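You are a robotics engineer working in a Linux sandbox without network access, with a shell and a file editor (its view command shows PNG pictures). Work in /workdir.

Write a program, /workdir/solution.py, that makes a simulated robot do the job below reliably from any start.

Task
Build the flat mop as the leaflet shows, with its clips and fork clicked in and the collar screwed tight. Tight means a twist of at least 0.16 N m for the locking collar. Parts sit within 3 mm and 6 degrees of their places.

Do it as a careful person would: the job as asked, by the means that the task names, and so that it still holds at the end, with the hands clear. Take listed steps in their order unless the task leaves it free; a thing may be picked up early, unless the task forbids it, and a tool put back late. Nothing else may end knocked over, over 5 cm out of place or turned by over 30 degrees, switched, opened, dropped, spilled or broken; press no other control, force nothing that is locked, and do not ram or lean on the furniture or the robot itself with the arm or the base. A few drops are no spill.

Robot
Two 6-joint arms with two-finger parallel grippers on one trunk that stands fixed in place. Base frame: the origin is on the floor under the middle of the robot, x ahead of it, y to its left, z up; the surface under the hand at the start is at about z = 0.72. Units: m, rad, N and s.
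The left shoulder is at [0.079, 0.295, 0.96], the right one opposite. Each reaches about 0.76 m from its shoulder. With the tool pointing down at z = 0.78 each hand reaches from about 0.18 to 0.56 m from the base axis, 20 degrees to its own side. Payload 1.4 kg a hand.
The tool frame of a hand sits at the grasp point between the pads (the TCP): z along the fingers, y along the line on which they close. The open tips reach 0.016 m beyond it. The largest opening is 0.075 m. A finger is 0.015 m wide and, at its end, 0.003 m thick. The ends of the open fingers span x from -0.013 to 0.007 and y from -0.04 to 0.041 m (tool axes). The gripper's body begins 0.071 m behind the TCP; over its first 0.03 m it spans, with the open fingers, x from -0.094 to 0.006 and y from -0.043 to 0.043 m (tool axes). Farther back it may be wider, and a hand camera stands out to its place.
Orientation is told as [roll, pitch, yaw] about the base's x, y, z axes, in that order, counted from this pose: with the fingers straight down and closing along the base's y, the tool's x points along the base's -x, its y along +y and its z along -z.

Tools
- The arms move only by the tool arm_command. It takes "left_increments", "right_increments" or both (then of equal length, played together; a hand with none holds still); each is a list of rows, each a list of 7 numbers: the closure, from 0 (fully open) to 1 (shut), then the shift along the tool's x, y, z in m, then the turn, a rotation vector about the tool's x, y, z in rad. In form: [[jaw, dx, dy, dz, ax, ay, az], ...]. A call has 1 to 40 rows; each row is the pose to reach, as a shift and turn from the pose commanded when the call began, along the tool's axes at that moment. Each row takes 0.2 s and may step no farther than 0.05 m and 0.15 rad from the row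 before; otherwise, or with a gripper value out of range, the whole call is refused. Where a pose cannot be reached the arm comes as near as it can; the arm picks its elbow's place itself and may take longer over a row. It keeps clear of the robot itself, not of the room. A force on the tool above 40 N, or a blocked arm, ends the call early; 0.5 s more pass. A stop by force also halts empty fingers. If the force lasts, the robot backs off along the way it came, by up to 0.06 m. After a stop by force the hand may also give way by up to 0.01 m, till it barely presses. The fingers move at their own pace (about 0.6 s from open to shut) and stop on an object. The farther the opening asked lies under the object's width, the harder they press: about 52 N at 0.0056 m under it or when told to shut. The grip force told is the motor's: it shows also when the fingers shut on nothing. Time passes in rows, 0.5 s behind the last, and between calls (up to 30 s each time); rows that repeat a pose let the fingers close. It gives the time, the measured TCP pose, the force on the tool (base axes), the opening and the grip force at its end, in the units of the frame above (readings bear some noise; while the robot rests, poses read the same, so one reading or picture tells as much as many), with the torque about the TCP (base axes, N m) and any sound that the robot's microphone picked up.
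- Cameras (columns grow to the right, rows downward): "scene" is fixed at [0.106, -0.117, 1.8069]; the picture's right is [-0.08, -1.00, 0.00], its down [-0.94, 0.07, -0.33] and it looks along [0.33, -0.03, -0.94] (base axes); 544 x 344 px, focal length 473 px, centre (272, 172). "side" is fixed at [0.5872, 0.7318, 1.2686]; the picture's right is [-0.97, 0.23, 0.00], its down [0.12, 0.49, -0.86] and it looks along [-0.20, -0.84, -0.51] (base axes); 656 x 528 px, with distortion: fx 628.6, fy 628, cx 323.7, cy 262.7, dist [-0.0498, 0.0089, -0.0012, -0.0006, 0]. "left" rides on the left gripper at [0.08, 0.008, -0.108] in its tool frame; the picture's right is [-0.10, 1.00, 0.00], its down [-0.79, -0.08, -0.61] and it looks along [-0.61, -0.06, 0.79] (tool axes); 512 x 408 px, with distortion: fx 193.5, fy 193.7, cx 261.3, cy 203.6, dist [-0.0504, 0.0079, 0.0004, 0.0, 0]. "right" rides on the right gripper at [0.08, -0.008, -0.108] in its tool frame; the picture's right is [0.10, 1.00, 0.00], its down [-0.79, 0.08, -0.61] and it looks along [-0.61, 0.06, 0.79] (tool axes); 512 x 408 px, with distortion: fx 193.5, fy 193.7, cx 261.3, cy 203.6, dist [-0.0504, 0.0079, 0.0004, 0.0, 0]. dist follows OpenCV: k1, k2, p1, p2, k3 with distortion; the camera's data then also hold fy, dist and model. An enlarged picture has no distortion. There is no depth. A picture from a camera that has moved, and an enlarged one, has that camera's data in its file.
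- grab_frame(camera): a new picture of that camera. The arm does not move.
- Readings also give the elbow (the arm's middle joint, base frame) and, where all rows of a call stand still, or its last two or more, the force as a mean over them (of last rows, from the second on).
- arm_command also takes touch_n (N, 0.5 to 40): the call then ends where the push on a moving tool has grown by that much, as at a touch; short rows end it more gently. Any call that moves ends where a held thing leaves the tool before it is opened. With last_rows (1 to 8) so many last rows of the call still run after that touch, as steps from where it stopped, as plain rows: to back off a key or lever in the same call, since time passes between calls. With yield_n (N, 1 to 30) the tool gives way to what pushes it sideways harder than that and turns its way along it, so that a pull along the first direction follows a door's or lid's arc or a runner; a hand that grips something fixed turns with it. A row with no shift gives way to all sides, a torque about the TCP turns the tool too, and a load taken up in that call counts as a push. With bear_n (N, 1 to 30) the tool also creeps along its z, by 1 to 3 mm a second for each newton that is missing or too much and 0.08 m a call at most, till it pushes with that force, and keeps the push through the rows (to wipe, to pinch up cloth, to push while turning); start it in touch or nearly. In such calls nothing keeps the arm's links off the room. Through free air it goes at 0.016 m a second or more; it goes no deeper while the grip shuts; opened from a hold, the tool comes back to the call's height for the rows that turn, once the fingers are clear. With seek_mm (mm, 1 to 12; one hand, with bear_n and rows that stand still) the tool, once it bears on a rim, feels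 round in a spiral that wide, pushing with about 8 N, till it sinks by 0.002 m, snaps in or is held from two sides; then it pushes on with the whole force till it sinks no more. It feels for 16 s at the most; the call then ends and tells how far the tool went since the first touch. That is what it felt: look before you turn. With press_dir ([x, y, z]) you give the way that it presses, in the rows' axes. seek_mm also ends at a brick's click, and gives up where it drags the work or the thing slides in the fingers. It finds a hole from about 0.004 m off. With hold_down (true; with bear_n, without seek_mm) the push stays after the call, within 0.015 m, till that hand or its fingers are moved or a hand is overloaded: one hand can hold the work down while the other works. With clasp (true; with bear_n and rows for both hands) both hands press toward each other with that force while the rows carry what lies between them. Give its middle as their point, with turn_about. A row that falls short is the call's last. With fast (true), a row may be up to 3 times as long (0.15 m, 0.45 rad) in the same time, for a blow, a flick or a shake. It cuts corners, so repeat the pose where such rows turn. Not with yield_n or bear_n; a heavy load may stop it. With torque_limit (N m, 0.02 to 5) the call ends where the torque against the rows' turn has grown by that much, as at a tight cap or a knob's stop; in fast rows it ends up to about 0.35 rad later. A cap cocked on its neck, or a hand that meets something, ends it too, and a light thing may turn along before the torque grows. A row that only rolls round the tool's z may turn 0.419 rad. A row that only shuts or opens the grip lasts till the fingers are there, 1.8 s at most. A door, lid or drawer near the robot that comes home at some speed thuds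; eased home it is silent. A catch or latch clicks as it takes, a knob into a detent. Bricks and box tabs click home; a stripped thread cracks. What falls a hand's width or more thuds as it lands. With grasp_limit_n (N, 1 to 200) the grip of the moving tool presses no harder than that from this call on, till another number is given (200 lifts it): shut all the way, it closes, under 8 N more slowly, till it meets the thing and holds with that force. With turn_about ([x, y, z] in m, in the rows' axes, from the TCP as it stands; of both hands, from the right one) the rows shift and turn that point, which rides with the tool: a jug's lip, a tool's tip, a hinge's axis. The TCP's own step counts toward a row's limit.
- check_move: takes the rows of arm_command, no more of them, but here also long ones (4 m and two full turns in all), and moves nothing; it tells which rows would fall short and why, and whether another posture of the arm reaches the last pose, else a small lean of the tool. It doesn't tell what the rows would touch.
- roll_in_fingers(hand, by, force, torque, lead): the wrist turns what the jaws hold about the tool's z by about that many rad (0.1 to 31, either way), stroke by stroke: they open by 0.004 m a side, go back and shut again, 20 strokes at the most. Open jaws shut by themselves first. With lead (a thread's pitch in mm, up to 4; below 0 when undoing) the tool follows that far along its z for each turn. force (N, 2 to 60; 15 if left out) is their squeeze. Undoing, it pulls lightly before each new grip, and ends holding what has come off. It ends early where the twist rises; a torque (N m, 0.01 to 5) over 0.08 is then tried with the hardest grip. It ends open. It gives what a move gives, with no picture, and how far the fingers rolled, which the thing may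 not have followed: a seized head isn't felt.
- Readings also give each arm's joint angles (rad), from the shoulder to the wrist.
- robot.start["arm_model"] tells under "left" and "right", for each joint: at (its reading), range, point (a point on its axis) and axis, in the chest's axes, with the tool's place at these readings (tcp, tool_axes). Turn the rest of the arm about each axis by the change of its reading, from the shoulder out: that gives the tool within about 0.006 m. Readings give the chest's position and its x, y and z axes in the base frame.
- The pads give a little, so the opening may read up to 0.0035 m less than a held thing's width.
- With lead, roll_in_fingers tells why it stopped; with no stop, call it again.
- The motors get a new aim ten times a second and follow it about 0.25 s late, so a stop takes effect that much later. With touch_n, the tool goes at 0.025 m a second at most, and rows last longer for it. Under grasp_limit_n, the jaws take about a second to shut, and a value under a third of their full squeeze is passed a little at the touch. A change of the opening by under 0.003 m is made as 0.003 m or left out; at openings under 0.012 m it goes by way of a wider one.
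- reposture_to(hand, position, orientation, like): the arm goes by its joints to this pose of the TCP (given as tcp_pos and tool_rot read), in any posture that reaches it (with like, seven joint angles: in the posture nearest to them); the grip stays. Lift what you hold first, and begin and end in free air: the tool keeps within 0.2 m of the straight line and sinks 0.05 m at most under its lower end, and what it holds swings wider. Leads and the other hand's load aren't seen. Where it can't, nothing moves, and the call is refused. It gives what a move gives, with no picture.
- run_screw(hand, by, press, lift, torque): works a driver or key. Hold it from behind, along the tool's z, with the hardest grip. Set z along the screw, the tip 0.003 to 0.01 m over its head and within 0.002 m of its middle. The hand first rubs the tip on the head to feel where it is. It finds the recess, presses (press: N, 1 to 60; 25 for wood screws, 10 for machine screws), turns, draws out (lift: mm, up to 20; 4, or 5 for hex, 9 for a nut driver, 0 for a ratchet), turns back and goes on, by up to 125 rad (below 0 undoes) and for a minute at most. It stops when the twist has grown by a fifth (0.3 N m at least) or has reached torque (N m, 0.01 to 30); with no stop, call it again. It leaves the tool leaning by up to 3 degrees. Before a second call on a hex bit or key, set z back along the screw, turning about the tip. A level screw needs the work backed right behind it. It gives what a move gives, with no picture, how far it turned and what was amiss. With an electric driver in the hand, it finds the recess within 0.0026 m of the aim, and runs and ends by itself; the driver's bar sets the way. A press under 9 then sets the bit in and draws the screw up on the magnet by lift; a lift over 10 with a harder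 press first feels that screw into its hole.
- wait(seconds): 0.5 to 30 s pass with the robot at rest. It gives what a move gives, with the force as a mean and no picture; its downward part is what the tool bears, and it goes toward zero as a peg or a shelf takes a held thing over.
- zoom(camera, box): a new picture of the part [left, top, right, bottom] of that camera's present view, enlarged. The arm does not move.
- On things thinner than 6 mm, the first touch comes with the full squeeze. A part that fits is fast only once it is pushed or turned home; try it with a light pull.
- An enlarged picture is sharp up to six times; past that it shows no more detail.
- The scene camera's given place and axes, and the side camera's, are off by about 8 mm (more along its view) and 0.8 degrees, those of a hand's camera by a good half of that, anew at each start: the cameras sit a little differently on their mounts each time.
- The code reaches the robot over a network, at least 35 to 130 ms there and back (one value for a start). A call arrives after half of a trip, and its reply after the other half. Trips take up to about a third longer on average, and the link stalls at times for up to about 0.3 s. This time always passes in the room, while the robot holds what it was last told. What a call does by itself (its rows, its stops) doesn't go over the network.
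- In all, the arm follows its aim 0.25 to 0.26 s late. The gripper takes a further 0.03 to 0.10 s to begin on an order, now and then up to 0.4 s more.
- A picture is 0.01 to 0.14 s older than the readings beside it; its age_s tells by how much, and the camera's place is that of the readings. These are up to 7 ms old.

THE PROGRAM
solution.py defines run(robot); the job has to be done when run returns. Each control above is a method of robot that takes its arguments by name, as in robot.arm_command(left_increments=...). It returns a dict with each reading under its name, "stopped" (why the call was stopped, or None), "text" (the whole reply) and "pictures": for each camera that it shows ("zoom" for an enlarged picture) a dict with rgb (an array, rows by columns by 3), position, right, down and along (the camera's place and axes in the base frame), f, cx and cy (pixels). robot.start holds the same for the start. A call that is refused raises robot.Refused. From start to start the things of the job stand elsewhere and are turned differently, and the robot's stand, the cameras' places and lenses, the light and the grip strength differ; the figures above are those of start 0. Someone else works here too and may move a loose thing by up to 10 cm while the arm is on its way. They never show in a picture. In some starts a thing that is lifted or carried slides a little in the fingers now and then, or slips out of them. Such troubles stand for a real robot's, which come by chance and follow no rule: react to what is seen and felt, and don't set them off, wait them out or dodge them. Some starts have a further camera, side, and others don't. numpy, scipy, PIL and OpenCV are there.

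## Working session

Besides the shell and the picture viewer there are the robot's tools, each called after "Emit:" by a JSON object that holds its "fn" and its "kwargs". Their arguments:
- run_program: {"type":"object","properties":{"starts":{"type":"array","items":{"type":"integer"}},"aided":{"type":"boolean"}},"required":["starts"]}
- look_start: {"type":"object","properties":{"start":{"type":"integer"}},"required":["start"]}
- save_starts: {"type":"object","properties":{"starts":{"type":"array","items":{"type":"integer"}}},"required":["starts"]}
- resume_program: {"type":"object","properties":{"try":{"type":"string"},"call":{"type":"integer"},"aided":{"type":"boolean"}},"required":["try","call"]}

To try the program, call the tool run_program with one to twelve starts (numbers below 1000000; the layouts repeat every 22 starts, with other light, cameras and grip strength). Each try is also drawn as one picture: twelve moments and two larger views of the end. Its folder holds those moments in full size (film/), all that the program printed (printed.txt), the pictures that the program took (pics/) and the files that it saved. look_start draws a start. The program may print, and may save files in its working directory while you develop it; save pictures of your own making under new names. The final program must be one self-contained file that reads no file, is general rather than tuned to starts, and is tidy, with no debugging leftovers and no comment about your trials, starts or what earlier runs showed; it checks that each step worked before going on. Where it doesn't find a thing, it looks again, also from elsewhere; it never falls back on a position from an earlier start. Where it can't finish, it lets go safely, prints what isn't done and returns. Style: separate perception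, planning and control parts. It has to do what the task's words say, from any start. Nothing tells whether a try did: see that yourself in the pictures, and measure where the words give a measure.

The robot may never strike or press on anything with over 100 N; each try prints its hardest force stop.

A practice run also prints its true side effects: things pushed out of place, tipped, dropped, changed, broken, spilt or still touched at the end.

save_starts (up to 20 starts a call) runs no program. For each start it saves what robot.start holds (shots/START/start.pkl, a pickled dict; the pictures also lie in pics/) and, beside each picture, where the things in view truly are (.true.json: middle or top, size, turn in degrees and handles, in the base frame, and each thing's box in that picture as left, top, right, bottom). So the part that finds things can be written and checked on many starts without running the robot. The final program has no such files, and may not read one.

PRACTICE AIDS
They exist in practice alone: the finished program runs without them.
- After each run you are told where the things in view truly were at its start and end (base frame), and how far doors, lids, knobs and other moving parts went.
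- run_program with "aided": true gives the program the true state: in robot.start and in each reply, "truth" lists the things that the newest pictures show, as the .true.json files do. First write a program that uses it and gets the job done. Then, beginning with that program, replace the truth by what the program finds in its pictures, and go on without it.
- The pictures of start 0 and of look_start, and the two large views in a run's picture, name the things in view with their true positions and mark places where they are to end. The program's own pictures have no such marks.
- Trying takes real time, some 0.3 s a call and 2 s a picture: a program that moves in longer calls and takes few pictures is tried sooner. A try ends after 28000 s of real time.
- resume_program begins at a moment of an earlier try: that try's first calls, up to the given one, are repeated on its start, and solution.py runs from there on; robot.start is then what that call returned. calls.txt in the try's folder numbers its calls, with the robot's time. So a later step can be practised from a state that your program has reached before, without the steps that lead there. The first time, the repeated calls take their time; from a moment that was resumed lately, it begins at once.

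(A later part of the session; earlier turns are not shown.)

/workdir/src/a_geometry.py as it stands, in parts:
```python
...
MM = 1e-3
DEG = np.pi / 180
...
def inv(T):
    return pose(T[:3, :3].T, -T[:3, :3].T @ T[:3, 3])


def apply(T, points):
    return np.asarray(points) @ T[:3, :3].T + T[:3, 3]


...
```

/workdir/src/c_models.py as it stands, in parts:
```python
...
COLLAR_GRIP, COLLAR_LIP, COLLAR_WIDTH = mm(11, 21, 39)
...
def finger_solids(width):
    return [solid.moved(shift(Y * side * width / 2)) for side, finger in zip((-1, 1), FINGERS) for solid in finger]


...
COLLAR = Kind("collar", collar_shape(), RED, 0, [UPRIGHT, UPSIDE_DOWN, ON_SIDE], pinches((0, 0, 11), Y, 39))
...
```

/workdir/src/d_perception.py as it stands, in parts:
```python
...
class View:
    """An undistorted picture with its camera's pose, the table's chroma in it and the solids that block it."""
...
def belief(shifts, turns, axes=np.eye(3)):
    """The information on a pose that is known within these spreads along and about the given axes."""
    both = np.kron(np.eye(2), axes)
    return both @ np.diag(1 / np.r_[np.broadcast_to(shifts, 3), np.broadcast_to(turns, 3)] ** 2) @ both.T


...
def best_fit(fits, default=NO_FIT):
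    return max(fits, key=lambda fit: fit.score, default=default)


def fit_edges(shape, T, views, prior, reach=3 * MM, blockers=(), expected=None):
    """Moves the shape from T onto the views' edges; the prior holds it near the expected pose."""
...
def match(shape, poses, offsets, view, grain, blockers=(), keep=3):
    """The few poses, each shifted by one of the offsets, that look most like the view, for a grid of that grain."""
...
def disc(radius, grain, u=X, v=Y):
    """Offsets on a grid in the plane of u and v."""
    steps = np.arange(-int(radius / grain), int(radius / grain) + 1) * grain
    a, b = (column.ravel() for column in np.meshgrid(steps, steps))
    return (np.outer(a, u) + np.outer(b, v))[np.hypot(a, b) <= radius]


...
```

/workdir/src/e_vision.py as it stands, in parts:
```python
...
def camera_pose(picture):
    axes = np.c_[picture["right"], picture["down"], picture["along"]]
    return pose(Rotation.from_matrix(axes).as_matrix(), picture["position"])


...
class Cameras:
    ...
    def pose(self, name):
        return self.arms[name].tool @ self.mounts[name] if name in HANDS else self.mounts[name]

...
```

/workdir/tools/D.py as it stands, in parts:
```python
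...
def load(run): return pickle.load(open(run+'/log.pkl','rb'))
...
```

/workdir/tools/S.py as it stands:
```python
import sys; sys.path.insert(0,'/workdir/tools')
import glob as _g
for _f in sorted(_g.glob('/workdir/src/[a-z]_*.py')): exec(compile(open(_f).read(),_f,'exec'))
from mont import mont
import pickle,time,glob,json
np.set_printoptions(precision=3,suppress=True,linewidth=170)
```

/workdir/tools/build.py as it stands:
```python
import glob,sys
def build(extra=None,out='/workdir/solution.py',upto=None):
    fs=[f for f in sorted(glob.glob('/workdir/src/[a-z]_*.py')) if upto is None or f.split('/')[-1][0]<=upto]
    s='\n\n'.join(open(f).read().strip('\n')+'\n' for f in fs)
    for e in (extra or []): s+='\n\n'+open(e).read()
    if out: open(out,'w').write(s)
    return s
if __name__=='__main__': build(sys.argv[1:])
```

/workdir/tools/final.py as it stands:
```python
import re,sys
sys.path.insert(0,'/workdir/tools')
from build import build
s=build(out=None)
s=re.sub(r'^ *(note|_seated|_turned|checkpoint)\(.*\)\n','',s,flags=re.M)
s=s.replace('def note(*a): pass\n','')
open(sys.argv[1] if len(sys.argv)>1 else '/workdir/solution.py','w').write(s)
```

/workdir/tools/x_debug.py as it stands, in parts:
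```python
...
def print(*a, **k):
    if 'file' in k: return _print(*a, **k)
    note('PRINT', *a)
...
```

View /tmp/m.png

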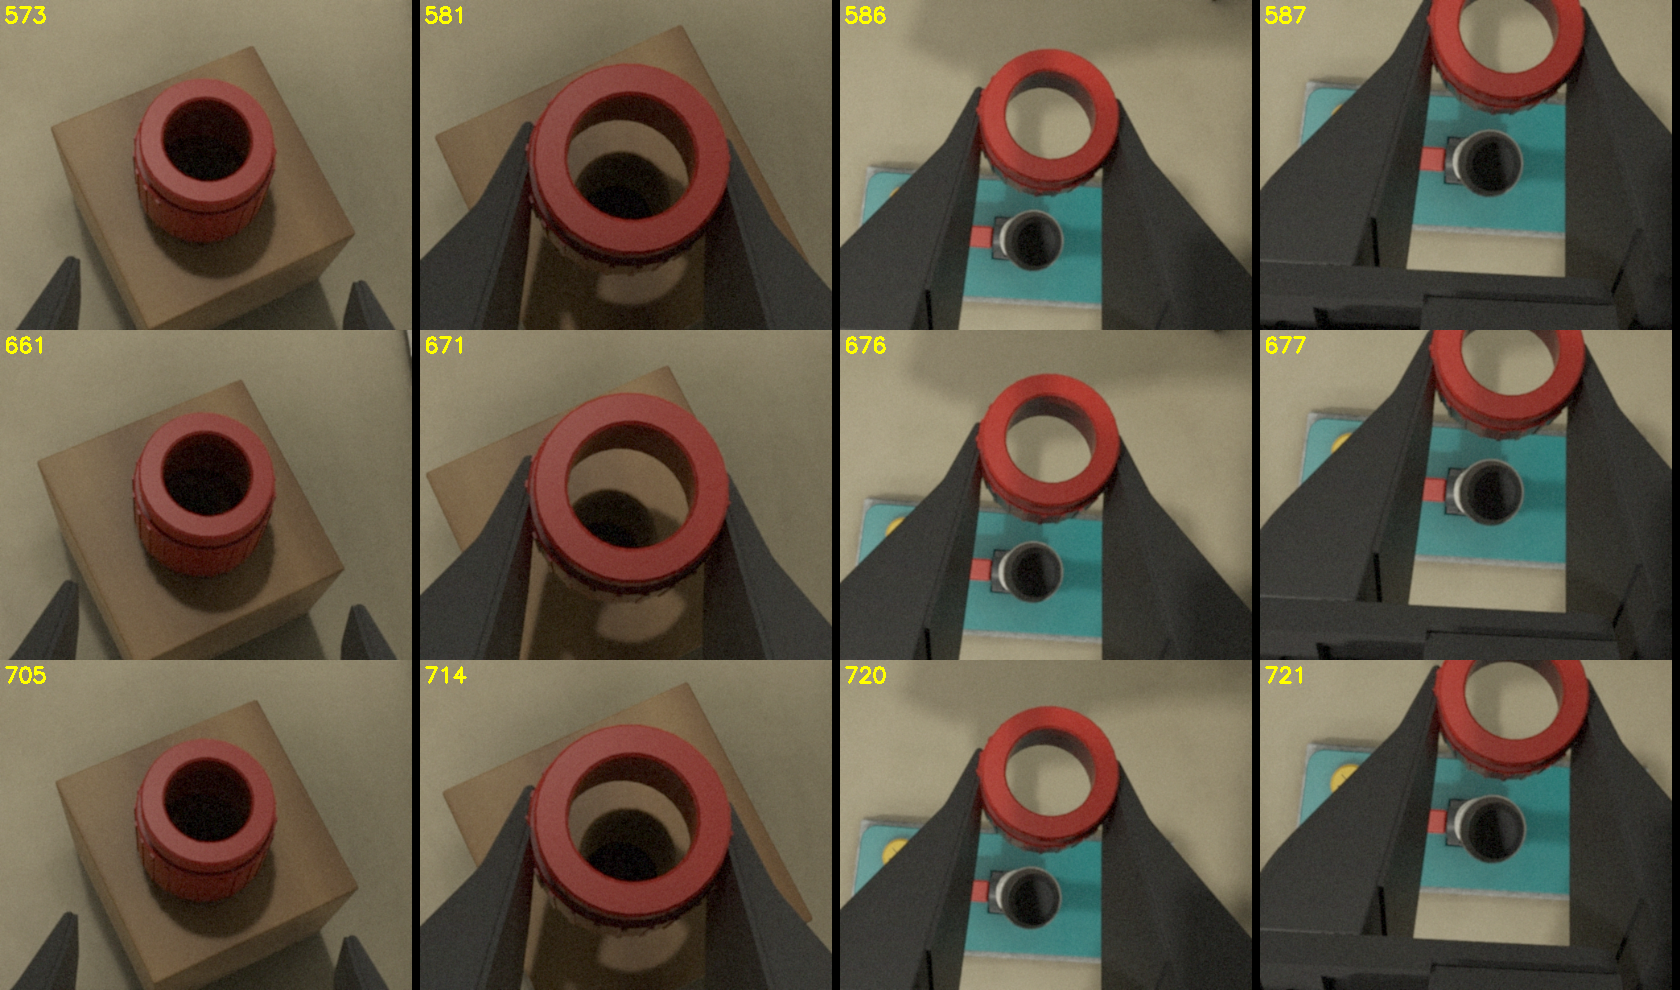

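```bash
cd /workdir; cat > /tmp/r188.py <<'E'
from D import *
D_='/workdir/runs/100_start188/pics/'
nom=pose(Rotation.from_matrix(np.c_[[0.10,1,0],[-0.79,0.08,-0.61],[-0.61,0.06,0.79]]).as_matrix(),(0.08,-0.008,-0.108))
noml=pose(Rotation.from_matrix(np.c_[[-0.10,1,0],[-0.79,-0.08,-0.61],[-0.61,-0.06,0.79]]).as_matrix(),(0.08,0.008,-0.108))
ims=[]
for n in (581,586,671,676,714,720,728):
    j=json.load(open(D_+'%d_zoom.json'%n)); rgb=cv2.imread(D_+'%d_zoom.png'%n)[...,::-1].copy()
    best=None
    for m in (nom,noml):
        tool=camera_pose(j)@inv(m)
        v=View(rgb,m,j['f'],(j['cx']-.5,j['cy']-.5),(0.05,-0.2),finger_solids(0.037)); v.rgb=rgb
        hs=[inv(g.tool) for g in COLLAR.grasps if (inv(g.tool))[2,2]<-0.6][::2]
        st=match(COLLAR.shape,hs,disc(0.01,2*MM,X,Z),v,2*MM,keep=5)
        f=best_fit(fit_edges(COLLAR.shape,T,[v],belief(0.005,3*DEG),3*MM) for T in st)
        if best is None or f.score>best[0].score: best=f,v,tool,m is nom
    f,v,tool,right=best; a=f.pose[:3,2]
    print(n,'right' if right else 'left','score %.2f'%f.score,'grip pt',apply(f.pose,COLLAR_GRIP*Z)*1000,'axis about y %.1f'%np.degrees(np.arctan2(a[0],-a[2])),'about x %.1f'%np.degrees(np.arcsin(a[1])),'tool tilt %.1f'%np.degrees(np.arccos(-tool[2,2])))
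E
tools/py /tmp/r188.py
```

```text
581 right score 0.68 grip pt [-4.175  0.307 10.873] axis about y 45.7 about x -1.1 tool tilt 48.3
586 right score 0.57 grip pt [-3.304  0.434  9.22 ] axis about y 39.6 about x -3.6 tool tilt 48.7
671 left score 0.67 grip pt [-2.529 -0.052 10.482] axis about y 42.8 about x 6.1 tool tilt 48.2
676 right score 0.59 grip pt [-1.984  0.393 12.737] axis about y 39.1 about x -3.3 tool tilt 48.4
714 right score 0.69 grip pt [-4.249  0.128 11.811] axis about y 45.9 about x -0.7 tool tilt 47.7
720 right score 0.58 grip pt [-3.39   0.273 10.506] axis about y 43.1 about x -2.5 tool tilt 47.6
728 right score 0.63 grip pt [-3.154  0.192 10.323] axis about y 43.9 about x -1.0 tool tilt 48.7
```

```bash
cd /workdir; python tools/final.py; python tools/lint.py solution.py; diff final_100.py solution.py; wc -l solution.py; cp solution.py final_102.py; cp -r src src_bak_102
```

```text
unused top run
2942 lines; over 120: 0 over 125: 0 max 120
563a564
> END_FOR_END = turn(Z * np.pi, mm(-11.9, 0, 0))
763a765,768
>     @property
>     def evidence(self):
>         return self.support * self.count
> 
1040a1046,1050
> def in_frame(kind, T, view):
>     """A find counts less where it runs out of the picture, as nothing there can speak against it."""
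>     return 0.6 + 0.4 * view.shows(view.project(apply(T, kind.hull.corners))).mean()
> 
> 
1059c1069
<         new.score *= credit(new, mistaken)
---
>         new.score *= credit(new, mistaken) * in_frame(kind, fit.pose, view)
1343c1353
<         agreeing = slid.support * slid.count / (fit.support * fit.count + 1e-9)
---
>         agreeing = slid.evidence / (fit.evidence + 1e-9)
1358c1368,1369
<     The socket looks much the same after a quarter turn, and is taken to be turned as before.
---
>     The socket looks much the same after a quarter turn, and is taken to be turned as before. The pin's head looks the
>     same from both ends, so its shaft is sought on the other side too.
1370a1382,1384
>     if kind is PIN:
>         other = fit_edges(kind.shape, fit.pose @ END_FOR_END, [view], prior, 3 * MM, blockers)
>         fit = other if other.score > fit.score and other.evidence > fit.evidence else fit
1592a1607
> LEANS = np.array([8, 16, 30, 50, 60, 80, 100, 120, 150]) * DEG
1785c1800
<     for goal, lean in [(step, 0)] + [(None, a * DEG) for a in (0, 8, -8, 16, -16, 30, -30, 50, -50)]:
---
>     for goal, lean in [(step, 0), (None, 0)] + [(None, side * lean) for lean in LEANS for side in (1, -1)]:
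2941 solution.py
```

Emit:
{"fn": "run_program", "kwargs": {"starts": [189,181,182,183,184,185,199,200,201,202,203,204]}}

```text
start 189: the program ran to its end; ended at 1339 s after 821 calls; force stops 0; side effects: none; picture: runs/103_start189/film.png
truly, at the start (base frame, m): mop plate middle [0.402, -0.19, 0.729], turned -93.0 degrees; handle socket middle [0.576, -0.238, 0.759], turned 36.0 degrees; pivot pin middle [0.584, -0.079, 0.728], turned 1.0 degrees; handle tube middle [0.488, -0.466, 0.834], turned -112.0 degrees; cloth clip middle [0.488, 0.098, 0.73], turned -113.0 degrees; cloth clip middle [0.498, 0.015, 0.73], turned 145.0 degrees; cloth clip middle [0.465, 0.154, 0.73], turned -157.0 degrees; cloth clip middle [0.411, -0.009, 0.73], turned 130.0 degrees; swivel fork middle [0.291, 0.109, 0.736], turned -96.0 degrees; locking collar middle [0.46, -0.382, 0.733], turned -95.0 degrees; brown card box right lid wing middle [0.432, 0.321, 0.721], turned to 0.0 degrees (shut 90.0, open 0.0); brown card box lid flap middle [0.533, 0.225, 0.721], turned to 0.0 degrees (shut 90.0, open 0.0); brown card box lid middle [0.533, 0.324, 0.721], turned to 0.0 degrees (shut 90.0, open 0.0); handle stand middle [0.488, -0.466, 0.745], turned -112.0 degrees; brown card box right back ear middle [0.422, 0.428, 0.721], turned to 0.0 degrees (shut 90.0, open 0.0); brown card box left lid wing middle [0.634, 0.321, 0.721], turned to 0.0 degrees (shut 90.0, open 0.0)
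truly, at the end (base frame, m): mop plate middle [0.399, -0.192, 0.729], turned -94.0 degrees; handle socket middle [0.399, -0.192, 0.783], turned 86.0 degrees; pivot pin middle [0.399, -0.18, 0.762], turned 87.0 degrees; handle tube middle [0.399, -0.192, 0.888], turned -75.0 degrees; cloth clip middle [0.428, -0.098, 0.739], turned -116.0 degrees; cloth clip middle [0.415, -0.288, 0.739], turned -87.0 degrees; cloth clip middle [0.382, -0.095, 0.739], turned -111.0 degrees; cloth clip middle [0.369, -0.285, 0.739], turned -73.0 degrees; swivel fork middle [0.399, -0.192, 0.751], turned 87.0 degrees; locking collar middle [0.399, -0.192, 0.817], turned -154.0 degrees; brown card box right back ear middle [0.422, 0.428, 0.721], turned to 0.0 degrees (shut 90.0, open 0.0); brown card box right lid wing middle [0.432, 0.321, 0.721], turned to 0.0 degrees (shut 90.0, open 0.0); handle stand middle [0.488, -0.466, 0.745], turned -112.0 degrees; brown card box right side middle [0.422, 0.537, 0.721], turned to 0.0 degrees (shut 90.0, open 0.0); brown card box lid middle [0.533, 0.324, 0.721], turned to 0.0 degrees (shut 90.0, open 0.0); brown card box back wall middle [0.533, 0.428, 0.721], turned to -0.0 degrees (shut 90.0, open 0.0)
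truly, parts that move: brown card box right lid wing turns from 90 (shut) to 0 (open) degrees: 0 at the start, 0 to 0 on the way, 0 at the end; brown card box lid flap turns from 90 (shut) to 0 (open) degrees: 0 at the start, 0 to 0 on the way, 0 at the end; brown card box lid turns from 90 (shut) to 0 (open) degrees: 0 at the start, 0 to 0 on the way, 0 at the end; brown card box right back ear turns from 90 (shut) to 0 (open) degrees: 0 at the start, 0 to 0 on the way, 0 at the end; brown card box left lid wing turns from 90 (shut) to 0 (open) degrees: 0 at the start, 0 to 0 on the way, 0 at the end; brown card box right side turns from 90 (shut) to 0 (open) degrees: 0 at the start, 0 to 0 on the way, 0 at the end; brown card box back wall turns from 90 (shut) to 0 (open) degrees: -0 at the start, -0 to -0 on the way, -0 at the end
The clip has clicked in.
The clip has clicked in.
The clip has clicked in.
The clip has clicked in.
The fork has clicked in.
The socket is on.
The pin is on.
The tube is on.
The collar is on.
The collar has taken a twist of 0.22 N m.
Done.

start 181: the program ran to its end; ended at 1378 s after 834 calls; force stops 0; side effects: none; picture: runs/103_start181/film.png
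truly, at the start (base frame, m): mop plate middle [0.41, -0.107, 0.729], turned -168.0 degrees; handle socket middle [0.645, -0.304, 0.759], turned -56.0 degrees; pivot pin middle [0.613, -0.089, 0.728], turned -143.0 degrees; handle tube middle [0.481, -0.281, 0.834], turned -56.0 degrees; cloth clip middle [0.5, 0.135, 0.73], turned -147.0 degrees; cloth clip middle [0.541, 0.057, 0.73], turned 12.0 degrees; cloth clip middle [0.621, 0.057, 0.73], turned -107.0 degrees; cloth clip middle [0.575, 0.197, 0.73], turned -5.0 degrees; swivel fork middle [0.367, 0.061, 0.736], turned 71.0 degrees; locking collar middle [0.305, -0.239, 0.733], turned -25.0 degrees; handle stand middle [0.481, -0.281, 0.745], turned -56.0 degrees; brown card box lid flap middle [0.533, 0.375, 0.721], turned to 0.0 degrees (shut 90.0, open 0.0); brown card box right lid wing middle [0.432, 0.471, 0.721], turned to 0.0 degrees (shut 90.0, open 0.0); brown card box lid middle [0.533, 0.474, 0.721], turned to 0.0 degrees (shut 90.0, open 0.0)
truly, at the end (base frame, m): mop plate middle [0.408, -0.107, 0.729], turned -168.0 degrees; handle socket middle [0.408, -0.107, 0.783], turned 9.0 degrees; pivot pin middle [0.42, -0.105, 0.762], turned 12.0 degrees; handle tube middle [0.408, -0.108, 0.888], turned -13.0 degrees; cloth clip middle [0.32, -0.149, 0.739], turned -31.0 degrees; cloth clip middle [0.311, -0.104, 0.739], turned 4.0 degrees; cloth clip middle [0.497, -0.066, 0.739], turned -88.0 degrees; cloth clip middle [0.506, -0.111, 0.739], turned 135.0 degrees; swivel fork middle [0.408, -0.107, 0.751], turned 12.0 degrees; locking collar middle [0.408, -0.107, 0.817], turned -56.0 degrees; brown card box right lid wing middle [0.432, 0.471, 0.721], turned to 0.0 degrees (shut 90.0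, open 0.0); handle stand middle [0.481, -0.281, 0.745], turned -56.0 degrees; brown card box right back ear middle [0.422, 0.578, 0.721], turned to 0.0 degrees (shut 90.0, open 0.0); brown card box lid flap middle [0.533, 0.375, 0.721], turned to 0.0 degrees (shut 90.0, open 0.0); brown card box lid middle [0.533, 0.474, 0.721], turned to 0.0 degrees (shut 90.0, open 0.0)
truly, parts that move: brown card box lid flap turns from 90 (shut) to 0 (open) degrees: 0 at the start, 0 to 0 on the way, 0 at the end; brown card box right lid wing turns from 90 (shut) to 0 (open) degrees: 0 at the start, 0 to 0 on the way, 0 at the end; brown card box lid turns from 90 (shut) to 0 (open) degrees: 0 at the start, 0 to 0 on the way, 0 at the end; brown card box right back ear turns from 90 (shut) to 0 (open) degrees: 0 at the start, 0 to 0 on the way, 0 at the end; brown card box left lid wing turns from 90 (shut) to 0 (open) degrees: 0 at the start, 0 to 0 on the way, 0 at the end; brown card box back wall turns from 90 (shut) to 0 (open) degrees: -0 at the start, -0 to -0 on the way, -0 at the end; brown card box left back ear turns from 90 (shut) to 0 (open) degrees: 0 at the start, 0 to 0 on the way, 0 at the end
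The clip has clicked in.
The clip has clicked in.
The clip has clicked in.
The clip has clicked in.
The fork has clicked in.
The socket is on.
The pin is on.
The tube is on.
The collar is on.
The collar has taken a twist of 0.22 N m.
Done.

start 182: the program ran to its end; ended at 1445 s after 909 calls; force stops 0; side effects: none; picture: runs/103_start182/film.png
truly, at the start (base frame, m): mop plate middle [0.381, -0.115, 0.729], turned 94.0 degrees; handle socket middle [0.628, -0.184, 0.759], turned 112.0 degrees; pivot pin middle [0.631, -0.264, 0.728], turned 134.0 degrees; handle tube middle [0.573, -0.366, 0.834], turned -100.0 degrees; cloth clip middle [0.566, 0.207, 0.73], turned 59.0 degrees; cloth clip middle [0.406, 0.22, 0.73], turned -93.0 degrees; cloth clip middle [0.542, 0.095, 0.73], turned 176.0 degrees; cloth clip middle [0.479, -0.163, 0.73], turned -109.0 degrees; swivel fork middle [0.373, 0.114, 0.736], turned 57.0 degrees; locking collar middle [0.404, -0.406, 0.733], turned 50.0 degrees; brown card box right back ear middle [0.422, 0.478, 0.721], turned to 0.0 degrees (shut 90.0, open 0.0); brown card box right lid wing middle [0.432, 0.371, 0.721], turned to 0.0 degrees (shut 90.0, open 0.0); brown card box right side middle [0.422, 0.587, 0.721], turned to 0.0 degrees (shut 90.0, open 0.0); brown card box back wall middle [0.533, 0.478, 0.721], turned to -0.0 degrees (shut 90.0, open 0.0); brown card box lid middle [0.533, 0.374, 0.721], turned to 0.0 degrees (shut 90.0, open 0.0); brown card box right front ear middle [0.422, 0.696, 0.721], turned to -0.0 degrees (shut 90.0, open 0.0)
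truly, at the end (base frame, m): mop plate middle [0.379, -0.121, 0.729], turned 93.0 degrees; handle socket middle [0.379, -0.121, 0.783], turned 89.0 degrees; pivot pin middle [0.379, -0.132, 0.762], turned -88.0 degrees; handle tube middle [0.379, -0.12, 0.888], turned 68.0 degrees; cloth clip middle [0.407, -0.214, 0.739], turned -150.0 degrees; cloth clip middle [0.397, -0.024, 0.739], turned -62.0 degrees; cloth clip middle [0.351, -0.027, 0.739], turned -171.0 degrees; cloth clip middle [0.361, -0.217, 0.739], turned -80.0 degrees; swivel fork middle [0.379, -0.121, 0.751], turned 92.0 degrees; locking collar middle [0.379, -0.121, 0.817], turned 137.0 degrees; brown card box right lid wing middle [0.432, 0.371, 0.721], turned to 0.0 degrees (shut 90.0, open 0.0); brown card box right back ear middle [0.422, 0.478, 0.721], turned to 0.0 degrees (shut 90.0, open 0.0); brown card box right side middle [0.422, 0.587, 0.721], turned to 0.0 degrees (shut 90.0, open 0.0); brown card box lid middle [0.533, 0.374, 0.721], turned to 0.0 degrees (shut 90.0, open 0.0); brown card box lid flap middle [0.533, 0.275, 0.721], turned to 0.0 degrees (shut 90.0, open 0.0); handle stand middle [0.57, -0.366, 0.745], turned -100.0 degrees
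truly, parts that move: brown card box right back ear turns from 90 (shut) to 0 (open) degrees: 0 at the start, 0 to 0 on the way, 0 at the end; brown card box right lid wing turns from 90 (shut) to 0 (open) degrees: 0 at the start, 0 to 0 on the way, 0 at the end; brown card box right side turns from 90 (shut) to 0 (open) degrees: 0 at the start, 0 to 0 on the way, 0 at the end; brown card box back wall turns from 90 (shut) to 0 (open) degrees: -0 at the start, -0 to -0 on the way, -0 at the end; brown card box lid turns from 90 (shut) to 0 (open) degrees: 0 at the start, 0 to 0 on the way, 0 at the end; brown card box right front ear turns from 90 (shut) to 0 (open) degrees: -0 at the start, -0 to -0 on the way, -0 at the end; brown card box lid flap turns from 90 (shut) to 0 (open) degrees: 0 at the start, 0 to 0 on the way, 0 at the end; brown card box left lid wing turns from 90 (shut) to 0 (open) degrees: 0 at the start, 0 to 0 on the way, 0 at the end
The clip has clicked in.
The clip has clicked in.
The clip has clicked in.
The clip has clicked in.
The fork has clicked in.
The socket is on.
The pin is on.
The tube is on.
The collar is on.
The collar has taken a twist of 0.23 N m.
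Done.

start 183: the program ran to its end; ended at 1373 s after 842 calls; force stops 0; side effects: none; picture: runs/103_start183/film.png
truly, at the start (base frame, m): mop plate middle [0.409, -0.045, 0.729], turned 0.0 degrees; handle socket middle [0.421, -0.249, 0.759], turned -46.0 degrees; pivot pin middle [0.436, -0.326, 0.728], turned 151.0 degrees; handle tube middle [0.575, -0.222, 0.834], turned -80.0 degrees; cloth clip middle [0.392, 0.312, 0.73], turned 156.0 degrees; cloth clip middle [0.629, 0.0, 0.73], turned 110.0 degrees; cloth clip middle [0.495, 0.203, 0.73], turned -143.0 degrees; cloth clip middle [0.546, 0.108, 0.73], turned 71.0 degrees; swivel fork middle [0.356, 0.185, 0.736], turned 109.0 degrees; locking collar middle [0.477, -0.187, 0.733], turned 83.0 degrees; handle stand middle [0.575, -0.222, 0.745], turned -80.0 degrees
truly, at the end (base frame, m): mop plate middle [0.405, -0.046, 0.729], turned -1.0 degrees; handle socket middle [0.405, -0.046, 0.783], turned 177.0 degrees; pivot pin middle [0.417, -0.046, 0.762], turned -1.0 degrees; handle tube middle [0.405, -0.046, 0.888], turned -44.0 degrees; cloth clip middle [0.5, -0.07, 0.739], turned 117.0 degrees; cloth clip middle [0.311, -0.022, 0.739], turned 141.0 degrees; cloth clip middle [0.31, -0.068, 0.739], turned -127.0 degrees; cloth clip middle [0.501, -0.024, 0.739], turned -165.0 degrees; swivel fork middle [0.405, -0.046, 0.751], turned 0.0 degrees; locking collar middle [0.405, -0.046, 0.817], turned -27.0 degrees; brown card box right lid wing middle [0.482, 0.521, 0.721], turned to 0.0 degrees (shut 90.0, open 0.0)
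truly, parts that move: brown card box right lid wing turns from 90 (shut) to 0 (open) degrees: 0 at the start, 0 to 0 on the way, 0 at the end; brown card box lid flap turns from 90 (shut) to 0 (open) degrees: 0 at the start, 0 to 0 on the way, 0 at the end; brown card box lid turns from 90 (shut) to 0 (open) degrees: 0 at the start, 0 to 0 on the way, 0 at the end; brown card box left lid wing turns from 90 (shut) to 0 (open) degrees: 0 at the start, 0 to 0 on the way, 0 at the end; brown card box right back ear turns from 90 (shut) to 0 (open) degrees: 0 at the start, 0 to 0 on the way, 0 at the end; brown card box back wall turns from 90 (shut) to 0 (open) degrees: -0 at the start, -0 to -0 on the way, -0 at the end
The clip has clicked in.
The clip has clicked in.
The clip has clicked in.
The clip has clicked in.
The fork has clicked in.
The socket is on.
The pin is on.
The tube is on.
The collar is on.
The collar has taken a twist of 0.23 N m.
Done.

start 184: the program ran to its end; ended at 1435 s after 889 calls; force stops 0; side effects: none; picture: runs/103_start184/film.png
truly, at the start (base frame, m): mop plate middle [0.458, -0.11, 0.729], turned -90.0 degrees; handle socket middle [0.581, 0.0, 0.759], turned -130.0 degrees; pivot pin middle [0.658, -0.214, 0.728], turned -69.0 degrees; handle tube middle [0.444, -0.36, 0.834], turned -91.0 degrees; cloth clip middle [0.45, 0.165, 0.73], turned -40.0 degrees; cloth clip middle [0.363, 0.098, 0.73], turned 134.0 degrees; cloth clip middle [0.436, 0.078, 0.73], turned 141.0 degrees; cloth clip middle [0.36, -0.254, 0.73], turned 141.0 degrees; swivel fork middle [0.651, 0.039, 0.736], turned -74.0 degrees; locking collar middle [0.574, -0.237, 0.733], turned 83.0 degrees; brown card box lid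 flap middle [0.533, 0.275, 0.721], turned to 0.0 degrees (shut 90.0, open 0.0); handle stand middle [0.444, -0.36, 0.745], turned -91.0 degrees; brown card box right lid wing middle [0.432, 0.371, 0.721], turned to 0.0 degrees (shut 90.0, open 0.0); brown card box lid middle [0.533, 0.374, 0.721], turned to 0.0 degrees (shut 90.0, open 0.0); brown card box right back ear middle [0.422, 0.478, 0.721], turned to 0.0 degrees (shut 90.0, open 0.0)
truly, at the end (base frame, m): mop plate middle [0.455, -0.107, 0.729], turned -90.0 degrees; handle socket middle [0.456, -0.107, 0.783], turned -93.0 degrees; pivot pin middle [0.456, -0.118, 0.762], turned -91.0 degrees; handle tube middle [0.456, -0.107, 0.888], turned 155.0 degrees; cloth clip middle [0.479, -0.012, 0.739], turned 90.0 degrees; cloth clip middle [0.432, -0.202, 0.739], turned -88.0 degrees; cloth clip middle [0.433, -0.012, 0.739], turned -20.0 degrees; cloth clip middle [0.478, -0.202, 0.739], turned -165.0 degrees; swivel fork middle [0.456, -0.107, 0.751], turned 89.0 degrees; locking collar middle [0.456, -0.107, 0.817], turned 128.0 degrees; handle stand middle [0.444, -0.36, 0.745], turned -91.0 degrees; brown card box right lid wing middle [0.432, 0.371, 0.721], turned to 0.0 degrees (shut 90.0, open 0.0); brown card box right back ear middle [0.422, 0.478, 0.721], turned to 0.0 degrees (shut 90.0, open 0.0); brown card box right side middle [0.422, 0.587, 0.721], turned to 0.0 degrees (shut 90.0, open 0.0); brown card box lid middle [0.533, 0.374, 0.721], turned to 0.0 degrees (shut 90.0, open 0.0); brown card box lid flap middle [0.533, 0.275, 0.721], turned to 0.0 degrees (shut 90.0, open 0.0)
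truly, parts that move: brown card box lid flap turns from 90 (shut) to 0 (open) degrees: 0 at the start, 0 to 0 on the way, 0 at the end; brown card box right lid wing turns from 90 (shut) to 0 (open) degrees: 0 at the start, 0 to 0 on the way, 0 at the end; brown card box lid turns from 90 (shut) to 0 (open) degrees: 0 at the start, 0 to 0 on the way, 0 at the end; brown card box right back ear turns from 90 (shut) to 0 (open) degrees: 0 at the start, 0 to 0 on the way, 0 at the end; brown card box right side turns from 90 (shut) to 0 (open) degrees: 0 at the start, 0 to 0 on the way, 0 at the end; brown card box left lid wing turns from 90 (shut) to 0 (open) degrees: 0 at the start, 0 to 0 on the way, 0 at the end; brown card box back wall turns from 90 (shut) to 0 (open) degrees: -0 at the start, -0 to -0 on the way, -0 at the end; brown card box left back ear turns from 90 (shut) to 0 (open) degrees: 0 at the start, 0 to 0 on the way, 0 at the end
The clip has clicked in.
The clip has clicked in.
The clip has clicked in.
The clip has clicked in.
The fork has clicked in.
The socket is on.
The pin is on.
The tube is on.
The collar is on.
The collar has taken a twist of 0.24 N m.
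Done.

start 185: the program ran to its end; ended at 1314 s after 850 calls; force stops 0; side effects: none; picture: runs/103_start185/film.png
truly, at the start (base frame, m): mop plate middle [0.349, -0.416, 0.729], turned -74.0 degrees; handle socket middle [0.532, -0.322, 0.759], turned -126.0 degrees; pivot pin middle [0.479, -0.39, 0.728], turned -84.0 degrees; handle tube middle [0.538, -0.509, 0.834], turned -92.0 degrees; cloth clip middle [0.366, -0.18, 0.73], turned 18.0 degrees; cloth clip middle [0.54, -0.169, 0.73], turned 156.0 degrees; cloth clip middle [0.621, -0.262, 0.73], turned 28.0 degrees; cloth clip middle [0.349, -0.102, 0.73], turned 5.0 degrees; swivel fork middle [0.559, 0.054, 0.736], turned -9.0 degrees; locking collar middle [0.589, -0.41, 0.733], turned 11.0 degrees; handle stand middle [0.538, -0.509, 0.745], turned -92.0 degrees; brown card box lid flap middle [0.533, 0.175, 0.721], turned to 0.0 degrees (shut 90.0, open 0.0); brown card box right lid wing middle [0.432, 0.271, 0.721], turned to 0.0 degrees (shut 90.0, open 0.0); brown card box lid middle [0.533, 0.274, 0.721], turned to 0.0 degrees (shut 90.0, open 0.0)
truly, at the end (base frame, m): mop plate middle [0.338, -0.417, 0.729], turned -77.0 degrees; handle socket middle [0.338, -0.417, 0.783], turned -79.0 degrees; pivot pin middle [0.341, -0.428, 0.762], turned -77.0 degrees; handle tube middle [0.339, -0.417, 0.888], turned 122.0 degrees; cloth clip middle [0.382, -0.505, 0.739], turned -74.0 degrees; cloth clip middle [0.339, -0.32, 0.739], turned 141.0 degrees; cloth clip middle [0.294, -0.33, 0.739], turned -43.0 degrees; cloth clip middle [0.338, -0.515, 0.739], turned 10.0 degrees; swivel fork middle [0.338, -0.417, 0.751], turned -77.0 degrees; locking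 collar middle [0.338, -0.417, 0.817], turned -118.0 degrees; brown card box right back ear middle [0.422, 0.378, 0.721], turned to 0.0 degrees (shut 90.0, open 0.0); brown card box right lid wing middle [0.432, 0.271, 0.721], turned to 0.0 degrees (shut 90.0, open 0.0); brown card box right side middle [0.422, 0.487, 0.721], turned to 0.0 degrees (shut 90.0, open 0.0); brown card box back wall middle [0.533, 0.378, 0.721], turned to -0.0 degrees (shut 90.0, open 0.0); brown card box right front ear middle [0.422, 0.597, 0.721], turned to -0.0 degrees (shut 90.0, open 0.0); brown card box lid middle [0.533, 0.274, 0.721], turned to 0.0 degrees (shut 90.0, open 0.0)
truly, parts that move: brown card box lid flap turns from 90 (shut) to 0 (open) degrees: 0 at the start, 0 to 0 on the way, 0 at the end; brown card box right lid wing turns from 90 (shut) to 0 (open) degrees: 0 at the start, 0 to 0 on the way, 0 at the end; brown card box lid turns from 90 (shut) to 0 (open) degrees: 0 at the start, 0 to 0 on the way, 0 at the end; brown card box right back ear turns from 90 (shut) to 0 (open) degrees: 0 at the start, 0 to 0 on the way, 0 at the end; brown card box right side turns from 90 (shut) to 0 (open) degrees: 0 at the start, 0 to 0 on the way, 0 at the end; brown card box back wall turns from 90 (shut) to 0 (open) degrees: -0 at the start, -0 to -0 on the way, -0 at the end; brown card box right front ear turns from 90 (shut) to 0 (open) degrees: -0 at the start, -0 to -0 on the way, -0 at the end; brown card box left lid wing turns from 90 (shut) to 0 (open) degrees: 0 at the start, 0 to 0 on the way, 0 at the end
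The clip has clicked in.
The clip has clicked in.
The clip has clicked in.
The clip has clicked in.
The fork has clicked in.
The socket is on.
The pin is on.
The tube is on.
The collar is on.
The collar has taken a twist of 0.23 N m.
Done.

start 199: the program ran to its end; ended at 1573 s after 929 calls; force stops 0; side effects: none; picture: runs/103_start199/film.png
truly, at the start (base frame, m): mop plate middle [0.397, 0.024, 0.729], turned 4.0 degrees; handle socket middle [0.461, -0.096, 0.759], turned -173.0 degrees; pivot pin middle [0.461, -0.404, 0.728], turned -160.0 degrees; handle tube middle [0.426, -0.32, 0.834], turned -110.0 degrees; cloth clip middle [0.517, -0.094, 0.73], turned -105.0 degrees; cloth clip middle [0.4, 0.238, 0.73], turned 35.0 degrees; cloth clip middle [0.58, -0.03, 0.73], turned 121.0 degrees; cloth clip middle [0.587, -0.136, 0.73], turned 141.0 degrees; swivel fork middle [0.578, 0.166, 0.736], turned 140.0 degrees; locking collar middle [0.562, -0.285, 0.733], turned -62.0 degrees; handle stand middle [0.426, -0.32, 0.745], turned -110.0 degrees; brown card box lid flap middle [0.533, 0.325, 0.721], turned to 0.0 degrees (shut 90.0, open 0.0)
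truly, at the end (base frame, m): mop plate middle [0.393, 0.024, 0.729], turned 3.0 degrees; handle socket middle [0.393, 0.024, 0.783], turned -179.0 degrees; pivot pin middle [0.405, 0.025, 0.762], turned 4.0 degrees; handle tube middle [0.393, 0.025, 0.888], turned 113.0 degrees; cloth clip middle [0.3, -0.004, 0.739], turned -60.0 degrees; cloth clip middle [0.487, 0.053, 0.739], turned -92.0 degrees; cloth clip middle [0.49, 0.007, 0.739], turned 117.0 degrees; cloth clip middle [0.297, 0.042, 0.739], turned -147.0 degrees; swivel fork middle [0.393, 0.024, 0.751], turned 4.0 degrees; locking collar middle [0.393, 0.024, 0.817], turned -102.0 degrees; handle stand middle [0.426, -0.32, 0.745], turned -110.0 degrees; brown card box right lid wing middle [0.432, 0.421, 0.721], turned to 0.0 degrees (shut 90.0, open 0.0); brown card box right back ear middle [0.422, 0.528, 0.721], turned to 0.0 degrees (shut 90.0, open 0.0); brown card box lid flap middle [0.533, 0.325, 0.721], turned to 0.0 degrees (shut 90.0, open 0.0); brown card box lid middle [0.533, 0.424, 0.721], turned to 0.0 degrees (shut 90.0, open 0.0); brown card box right side middle [0.422, 0.637, 0.721], turned to 0.0 degrees (shut 90.0, open 0.0)
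truly, parts that move: brown card box lid flap turns from 90 (shut) to 0 (open) degrees: 0 at the start, 0 to 0 on the way, 0 at the end; brown card box right lid wing turns from 90 (shut) to 0 (open) degrees: 0 at the start, 0 to 0 on the way, 0 at the end; brown card box right back ear turns from 90 (shut) to 0 (open) degrees: 0 at the start, 0 to 0 on the way, 0 at the end; brown card box lid turns from 90 (shut) to 0 (open) degrees: 0 at the start, 0 to 0 on the way, 0 at the end; brown card box left lid wing turns from 90 (shut) to 0 (open) degrees: 0 at the start, 0 to 0 on the way, 0 at the end; brown card box right side turns from 90 (shut) to 0 (open) degrees: 0 at the start, 0 to 0 on the way, 0 at the end; brown card box back wall turns from 90 (shut) to 0 (open) degrees: -0 at the start, -0 to -0 on the way, -0 at the end
The clip has clicked in.
The clip has clicked in.
The clip has clicked in.
The clip has clicked in.
The fork has clicked in.
The socket is on.
The pin is on.
The tube is on.
The collar is on.
The collar has taken a twist of 0.23 N m.
Done.

start 200: the program ran to its end; ended at 1573 s after 987 calls; force stops 0; side effects: none; picture: runs/103_start200/film.png
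truly, at the start (base frame, m): mop plate middle [0.344, -0.077, 0.729], turned 164.0 degrees; handle socket middle [0.305, -0.205, 0.759], turned -100.0 degrees; pivot pin middle [0.41, 0.112, 0.728], turned -94.0 degrees; handle tube middle [0.563, -0.331, 0.834], turned -55.0 degrees; cloth clip middle [0.443, 0.187, 0.73], turned 107.0 degrees; cloth clip middle [0.54, -0.062, 0.73], turned -99.0 degrees; cloth clip middle [0.506, 0.059, 0.73], turned -36.0 degrees; cloth clip middle [0.643, 0.147, 0.73], turned -79.0 degrees; swivel fork middle [0.727, 0.165, 0.736], turned 65.0 degrees; locking collar middle [0.342, -0.33, 0.733], turned -22.0 degrees; brown card box lid flap middle [0.533, 0.325, 0.721], turned to 0.0 degrees (shut 90.0, open 0.0); brown card box right lid wing middle [0.432, 0.421, 0.721], turned to 0.0 degrees (shut 90.0, open 0.0); brown card box lid middle [0.533, 0.424, 0.721], turned to 0.0 degrees (shut 90.0, open 0.0); brown card box right back ear middle [0.422, 0.528, 0.721], turned to 0.0 degrees (shut 90.0, open 0.0); brown card box left lid wing middle [0.634, 0.421, 0.721], turned to 0.0 degrees (shut 90.0, open 0.0)
truly, at the end (base frame, m): mop plate middle [0.346, -0.08, 0.729], turned 163.0 degrees; handle socket middle [0.346, -0.08, 0.783], turned -20.0 degrees; pivot pin middle [0.357, -0.084, 0.762], turned -17.0 degrees; handle tube middle [0.346, -0.08, 0.888], turned -21.0 degrees; cloth clip middle [0.248, -0.074, 0.739], turned 12.0 degrees; cloth clip middle [0.443, -0.086, 0.739], turned -120.0 degrees; cloth clip middle [0.261, -0.03, 0.739], turned 126.0 degrees; cloth clip middle [0.43, -0.13, 0.739], turned -85.0 degrees; swivel fork middle [0.346, -0.08, 0.751], turned -17.0 degrees; locking collar middle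 [0.346, -0.08, 0.817], turned 132.0 degrees; brown card box right lid wing middle [0.432, 0.421, 0.721], turned to 0.0 degrees (shut 90.0, open 0.0); brown card box lid flap middle [0.533, 0.325, 0.721], turned to 0.0 degrees (shut 90.0, open 0.0); brown card box right back ear middle [0.422, 0.528, 0.721], turned to 0.0 degrees (shut 90.0, open 0.0); brown card box lid middle [0.533, 0.424, 0.721], turned to 0.0 degrees (shut 90.0, open 0.0); brown card box back wall middle [0.533, 0.528, 0.721], turned to -0.0 degrees (shut 90.0, open 0.0); handle stand middle [0.562, -0.331, 0.745], turned -55.0 degrees
truly, parts that move: brown card box lid flap turns from 90 (shut) to 0 (open) degrees: 0 at the start, 0 to 0 on the way, 0 at the end; brown card box right lid wing turns from 90 (shut) to 0 (open) degrees: 0 at the start, 0 to 0 on the way, 0 at the end; brown card box lid turns from 90 (shut) to 0 (open) degrees: 0 at the start, 0 to 0 on the way, 0 at the end; brown card box right back ear turns from 90 (shut) to 0 (open) degrees: 0 at the start, 0 to 0 on the way, 0 at the end; brown card box left lid wing turns from 90 (shut) to 0 (open) degrees: 0 at the start, 0 to 0 on the way, 0 at the end; brown card box back wall turns from 90 (shut) to 0 (open) degrees: -0 at the start, -0 to -0 on the way, -0 at the end; brown card box left back ear turns from 90 (shut) to 0 (open) degrees: 0 at the start, 0 to 0 on the way, 0 at the end
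The clip has clicked in.
The clip has clicked in.
The clip has clicked in.
The clip has clicked in.
The fork has clicked in.
The socket is on.
The pin is on.
The tube is on.
The collar is on.
The collar has taken a twist of 0.26 N m.
Trouble: the left arm does not get there.
Trouble: the left arm does not get there.
Trouble: the left arm does not get there.
Trouble: the left arm does not get there.
Trouble: the left arm does not get there.
Trouble: the left arm does not get there.
Trouble: the left arm does not get there.
Trouble: the left arm does not get there.
Trouble: the left arm does not get there.
Trouble: the left arm does not get there.
Not done: set the pin square

start 201: the program ran to its end; ended at 1376 s after 877 calls; force stops 0; side effects: none; picture: runs/103_start201/film.png
truly, at the start (base frame, m): mop plate middle [0.403, -0.062, 0.729], turned 23.0 degrees; handle socket middle [0.653, -0.113, 0.759], turned -150.0 degrees; pivot pin middle [0.33, -0.218, 0.728], turned 58.0 degrees; handle tube middle [0.451, -0.297, 0.834], turned -61.0 degrees; cloth clip middle [0.364, 0.097, 0.73], turned 165.0 degrees; cloth clip middle [0.349, 0.241, 0.73], turned -179.0 degrees; cloth clip middle [0.501, 0.12, 0.73], turned 24.0 degrees; cloth clip middle [0.586, 0.044, 0.73], turned -141.0 degrees; swivel fork middle [0.517, 0.207, 0.736], turned -153.0 degrees; locking collar middle [0.637, -0.04, 0.733], turned -137.0 degrees; handle stand middle [0.451, -0.297, 0.745], turned -61.0 degrees; brown card box lid flap middle [0.533, 0.375, 0.721], turned to 0.0 degrees (shut 90.0, open 0.0); brown card box right lid wing middle [0.432, 0.471, 0.721], turned to 0.0 degrees (shut 90.0, open 0.0); brown card box lid middle [0.533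, 0.474, 0.721], turned to 0.0 degrees (shut 90.0, open 0.0)
truly, at the end (base frame, m): mop plate middle [0.404, -0.064, 0.729], turned 22.0 degrees; handle socket middle [0.404, -0.064, 0.783], turned -161.0 degrees; pivot pin middle [0.414, -0.06, 0.762], turned 22.0 degrees; handle tube middle [0.404, -0.064, 0.888], turned -27.0 degrees; cloth clip middle [0.5, -0.049, 0.739], turned -75.0 degrees; cloth clip middle [0.325, -0.122, 0.739], turned 32.0 degrees; cloth clip middle [0.307, -0.079, 0.739], turned -21.0 degrees; cloth clip middle [0.482, -0.007, 0.738], turned -97.0 degrees; swivel fork middle [0.404, -0.064, 0.751], turned -158.0 degrees; locking collar middle [0.404, -0.064, 0.817], turned 134.0 degrees; handle stand middle [0.45, -0.297, 0.745], turned -61.0 degrees; brown card box right lid wing middle [0.432, 0.471, 0.721], turned to 0.0 degrees (shut 90.0, open 0.0); brown card box right back ear middle [0.422, 0.578, 0.721], turned to 0.0 degrees (shut 90.0, open 0.0); brown card box lid flap middle [0.533, 0.375, 0.721], turned to 0.0 degrees (shut 90.0, open 0.0); brown card box lid middle [0.533, 0.474, 0.721], turned to 0.0 degrees (shut 90.0, open 0.0)
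truly, parts that move: brown card box lid flap turns from 90 (shut) to 0 (open) degrees: 0 at the start, 0 to 0 on the way, 0 at the end; brown card box right lid wing turns from 90 (shut) to 0 (open) degrees: 0 at the start, 0 to 0 on the way, 0 at the end; brown card box lid turns from 90 (shut) to 0 (open) degrees: 0 at the start, 0 to 0 on the way, 0 at the end; brown card box right back ear turns from 90 (shut) to 0 (open) degrees: 0 at the start, 0 to 0 on the way, 0 at the end; brown card box left lid wing turns from 90 (shut) to 0 (open) degrees: 0 at the start, 0 to 0 on the way, 0 at the end; brown card box back wall turns from 90 (shut) to 0 (open) degrees: -0 at the start, -0 to -0 on the way, -0 at the end
The clip has clicked in.
The clip has clicked in.
The clip has clicked in.
The clip has clicked in.
The fork has clicked in.
The socket is on.
The pin is on.
The tube is on.
The collar is on.
The collar has taken a twist of 0.22 N m.
Done.

start 202: the program ran to its end; ended at 1387 s after 881 calls; force stops 0; side effects: none; picture: runs/103_start202/film.png
truly, at the start (base frame, m): mop plate middle [0.327, -0.039, 0.729], turned 84.0 degrees; handle socket middle [0.417, -0.226, 0.759], turned -175.0 degrees; pivot pin middle [0.534, -0.099, 0.728], turned -76.0 degrees; handle tube middle [0.57, -0.392, 0.834], turned -75.0 degrees; cloth clip middle [0.567, -0.214, 0.73], turned -41.0 degrees; cloth clip middle [0.364, 0.199, 0.73], turned 118.0 degrees; cloth clip middle [0.68, 0.001, 0.73], turned -25.0 degrees; cloth clip middle [0.599, -0.056, 0.73], turned 176.0 degrees; swivel fork middle [0.487, -0.194, 0.736], turned 62.0 degrees; locking collar middle [0.575, -0.298, 0.733], turned -55.0 degrees; brown card box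 lid flap middle [0.533, 0.275, 0.721], turned to 0.0 degrees (shut 90.0, open 0.0); brown card box right lid wing middle [0.432, 0.371, 0.721], turned to 0.0 degrees (shut 90.0, open 0.0); handle stand middle [0.57, -0.392, 0.745], turned -75.0 degrees; brown card box lid middle [0.533, 0.374, 0.721], turned to 0.0 degrees (shut 90.0, open 0.0); brown card box right back ear middle [0.422, 0.478, 0.721], turned to 0.0 degrees (shut 90.0, open 0.0)
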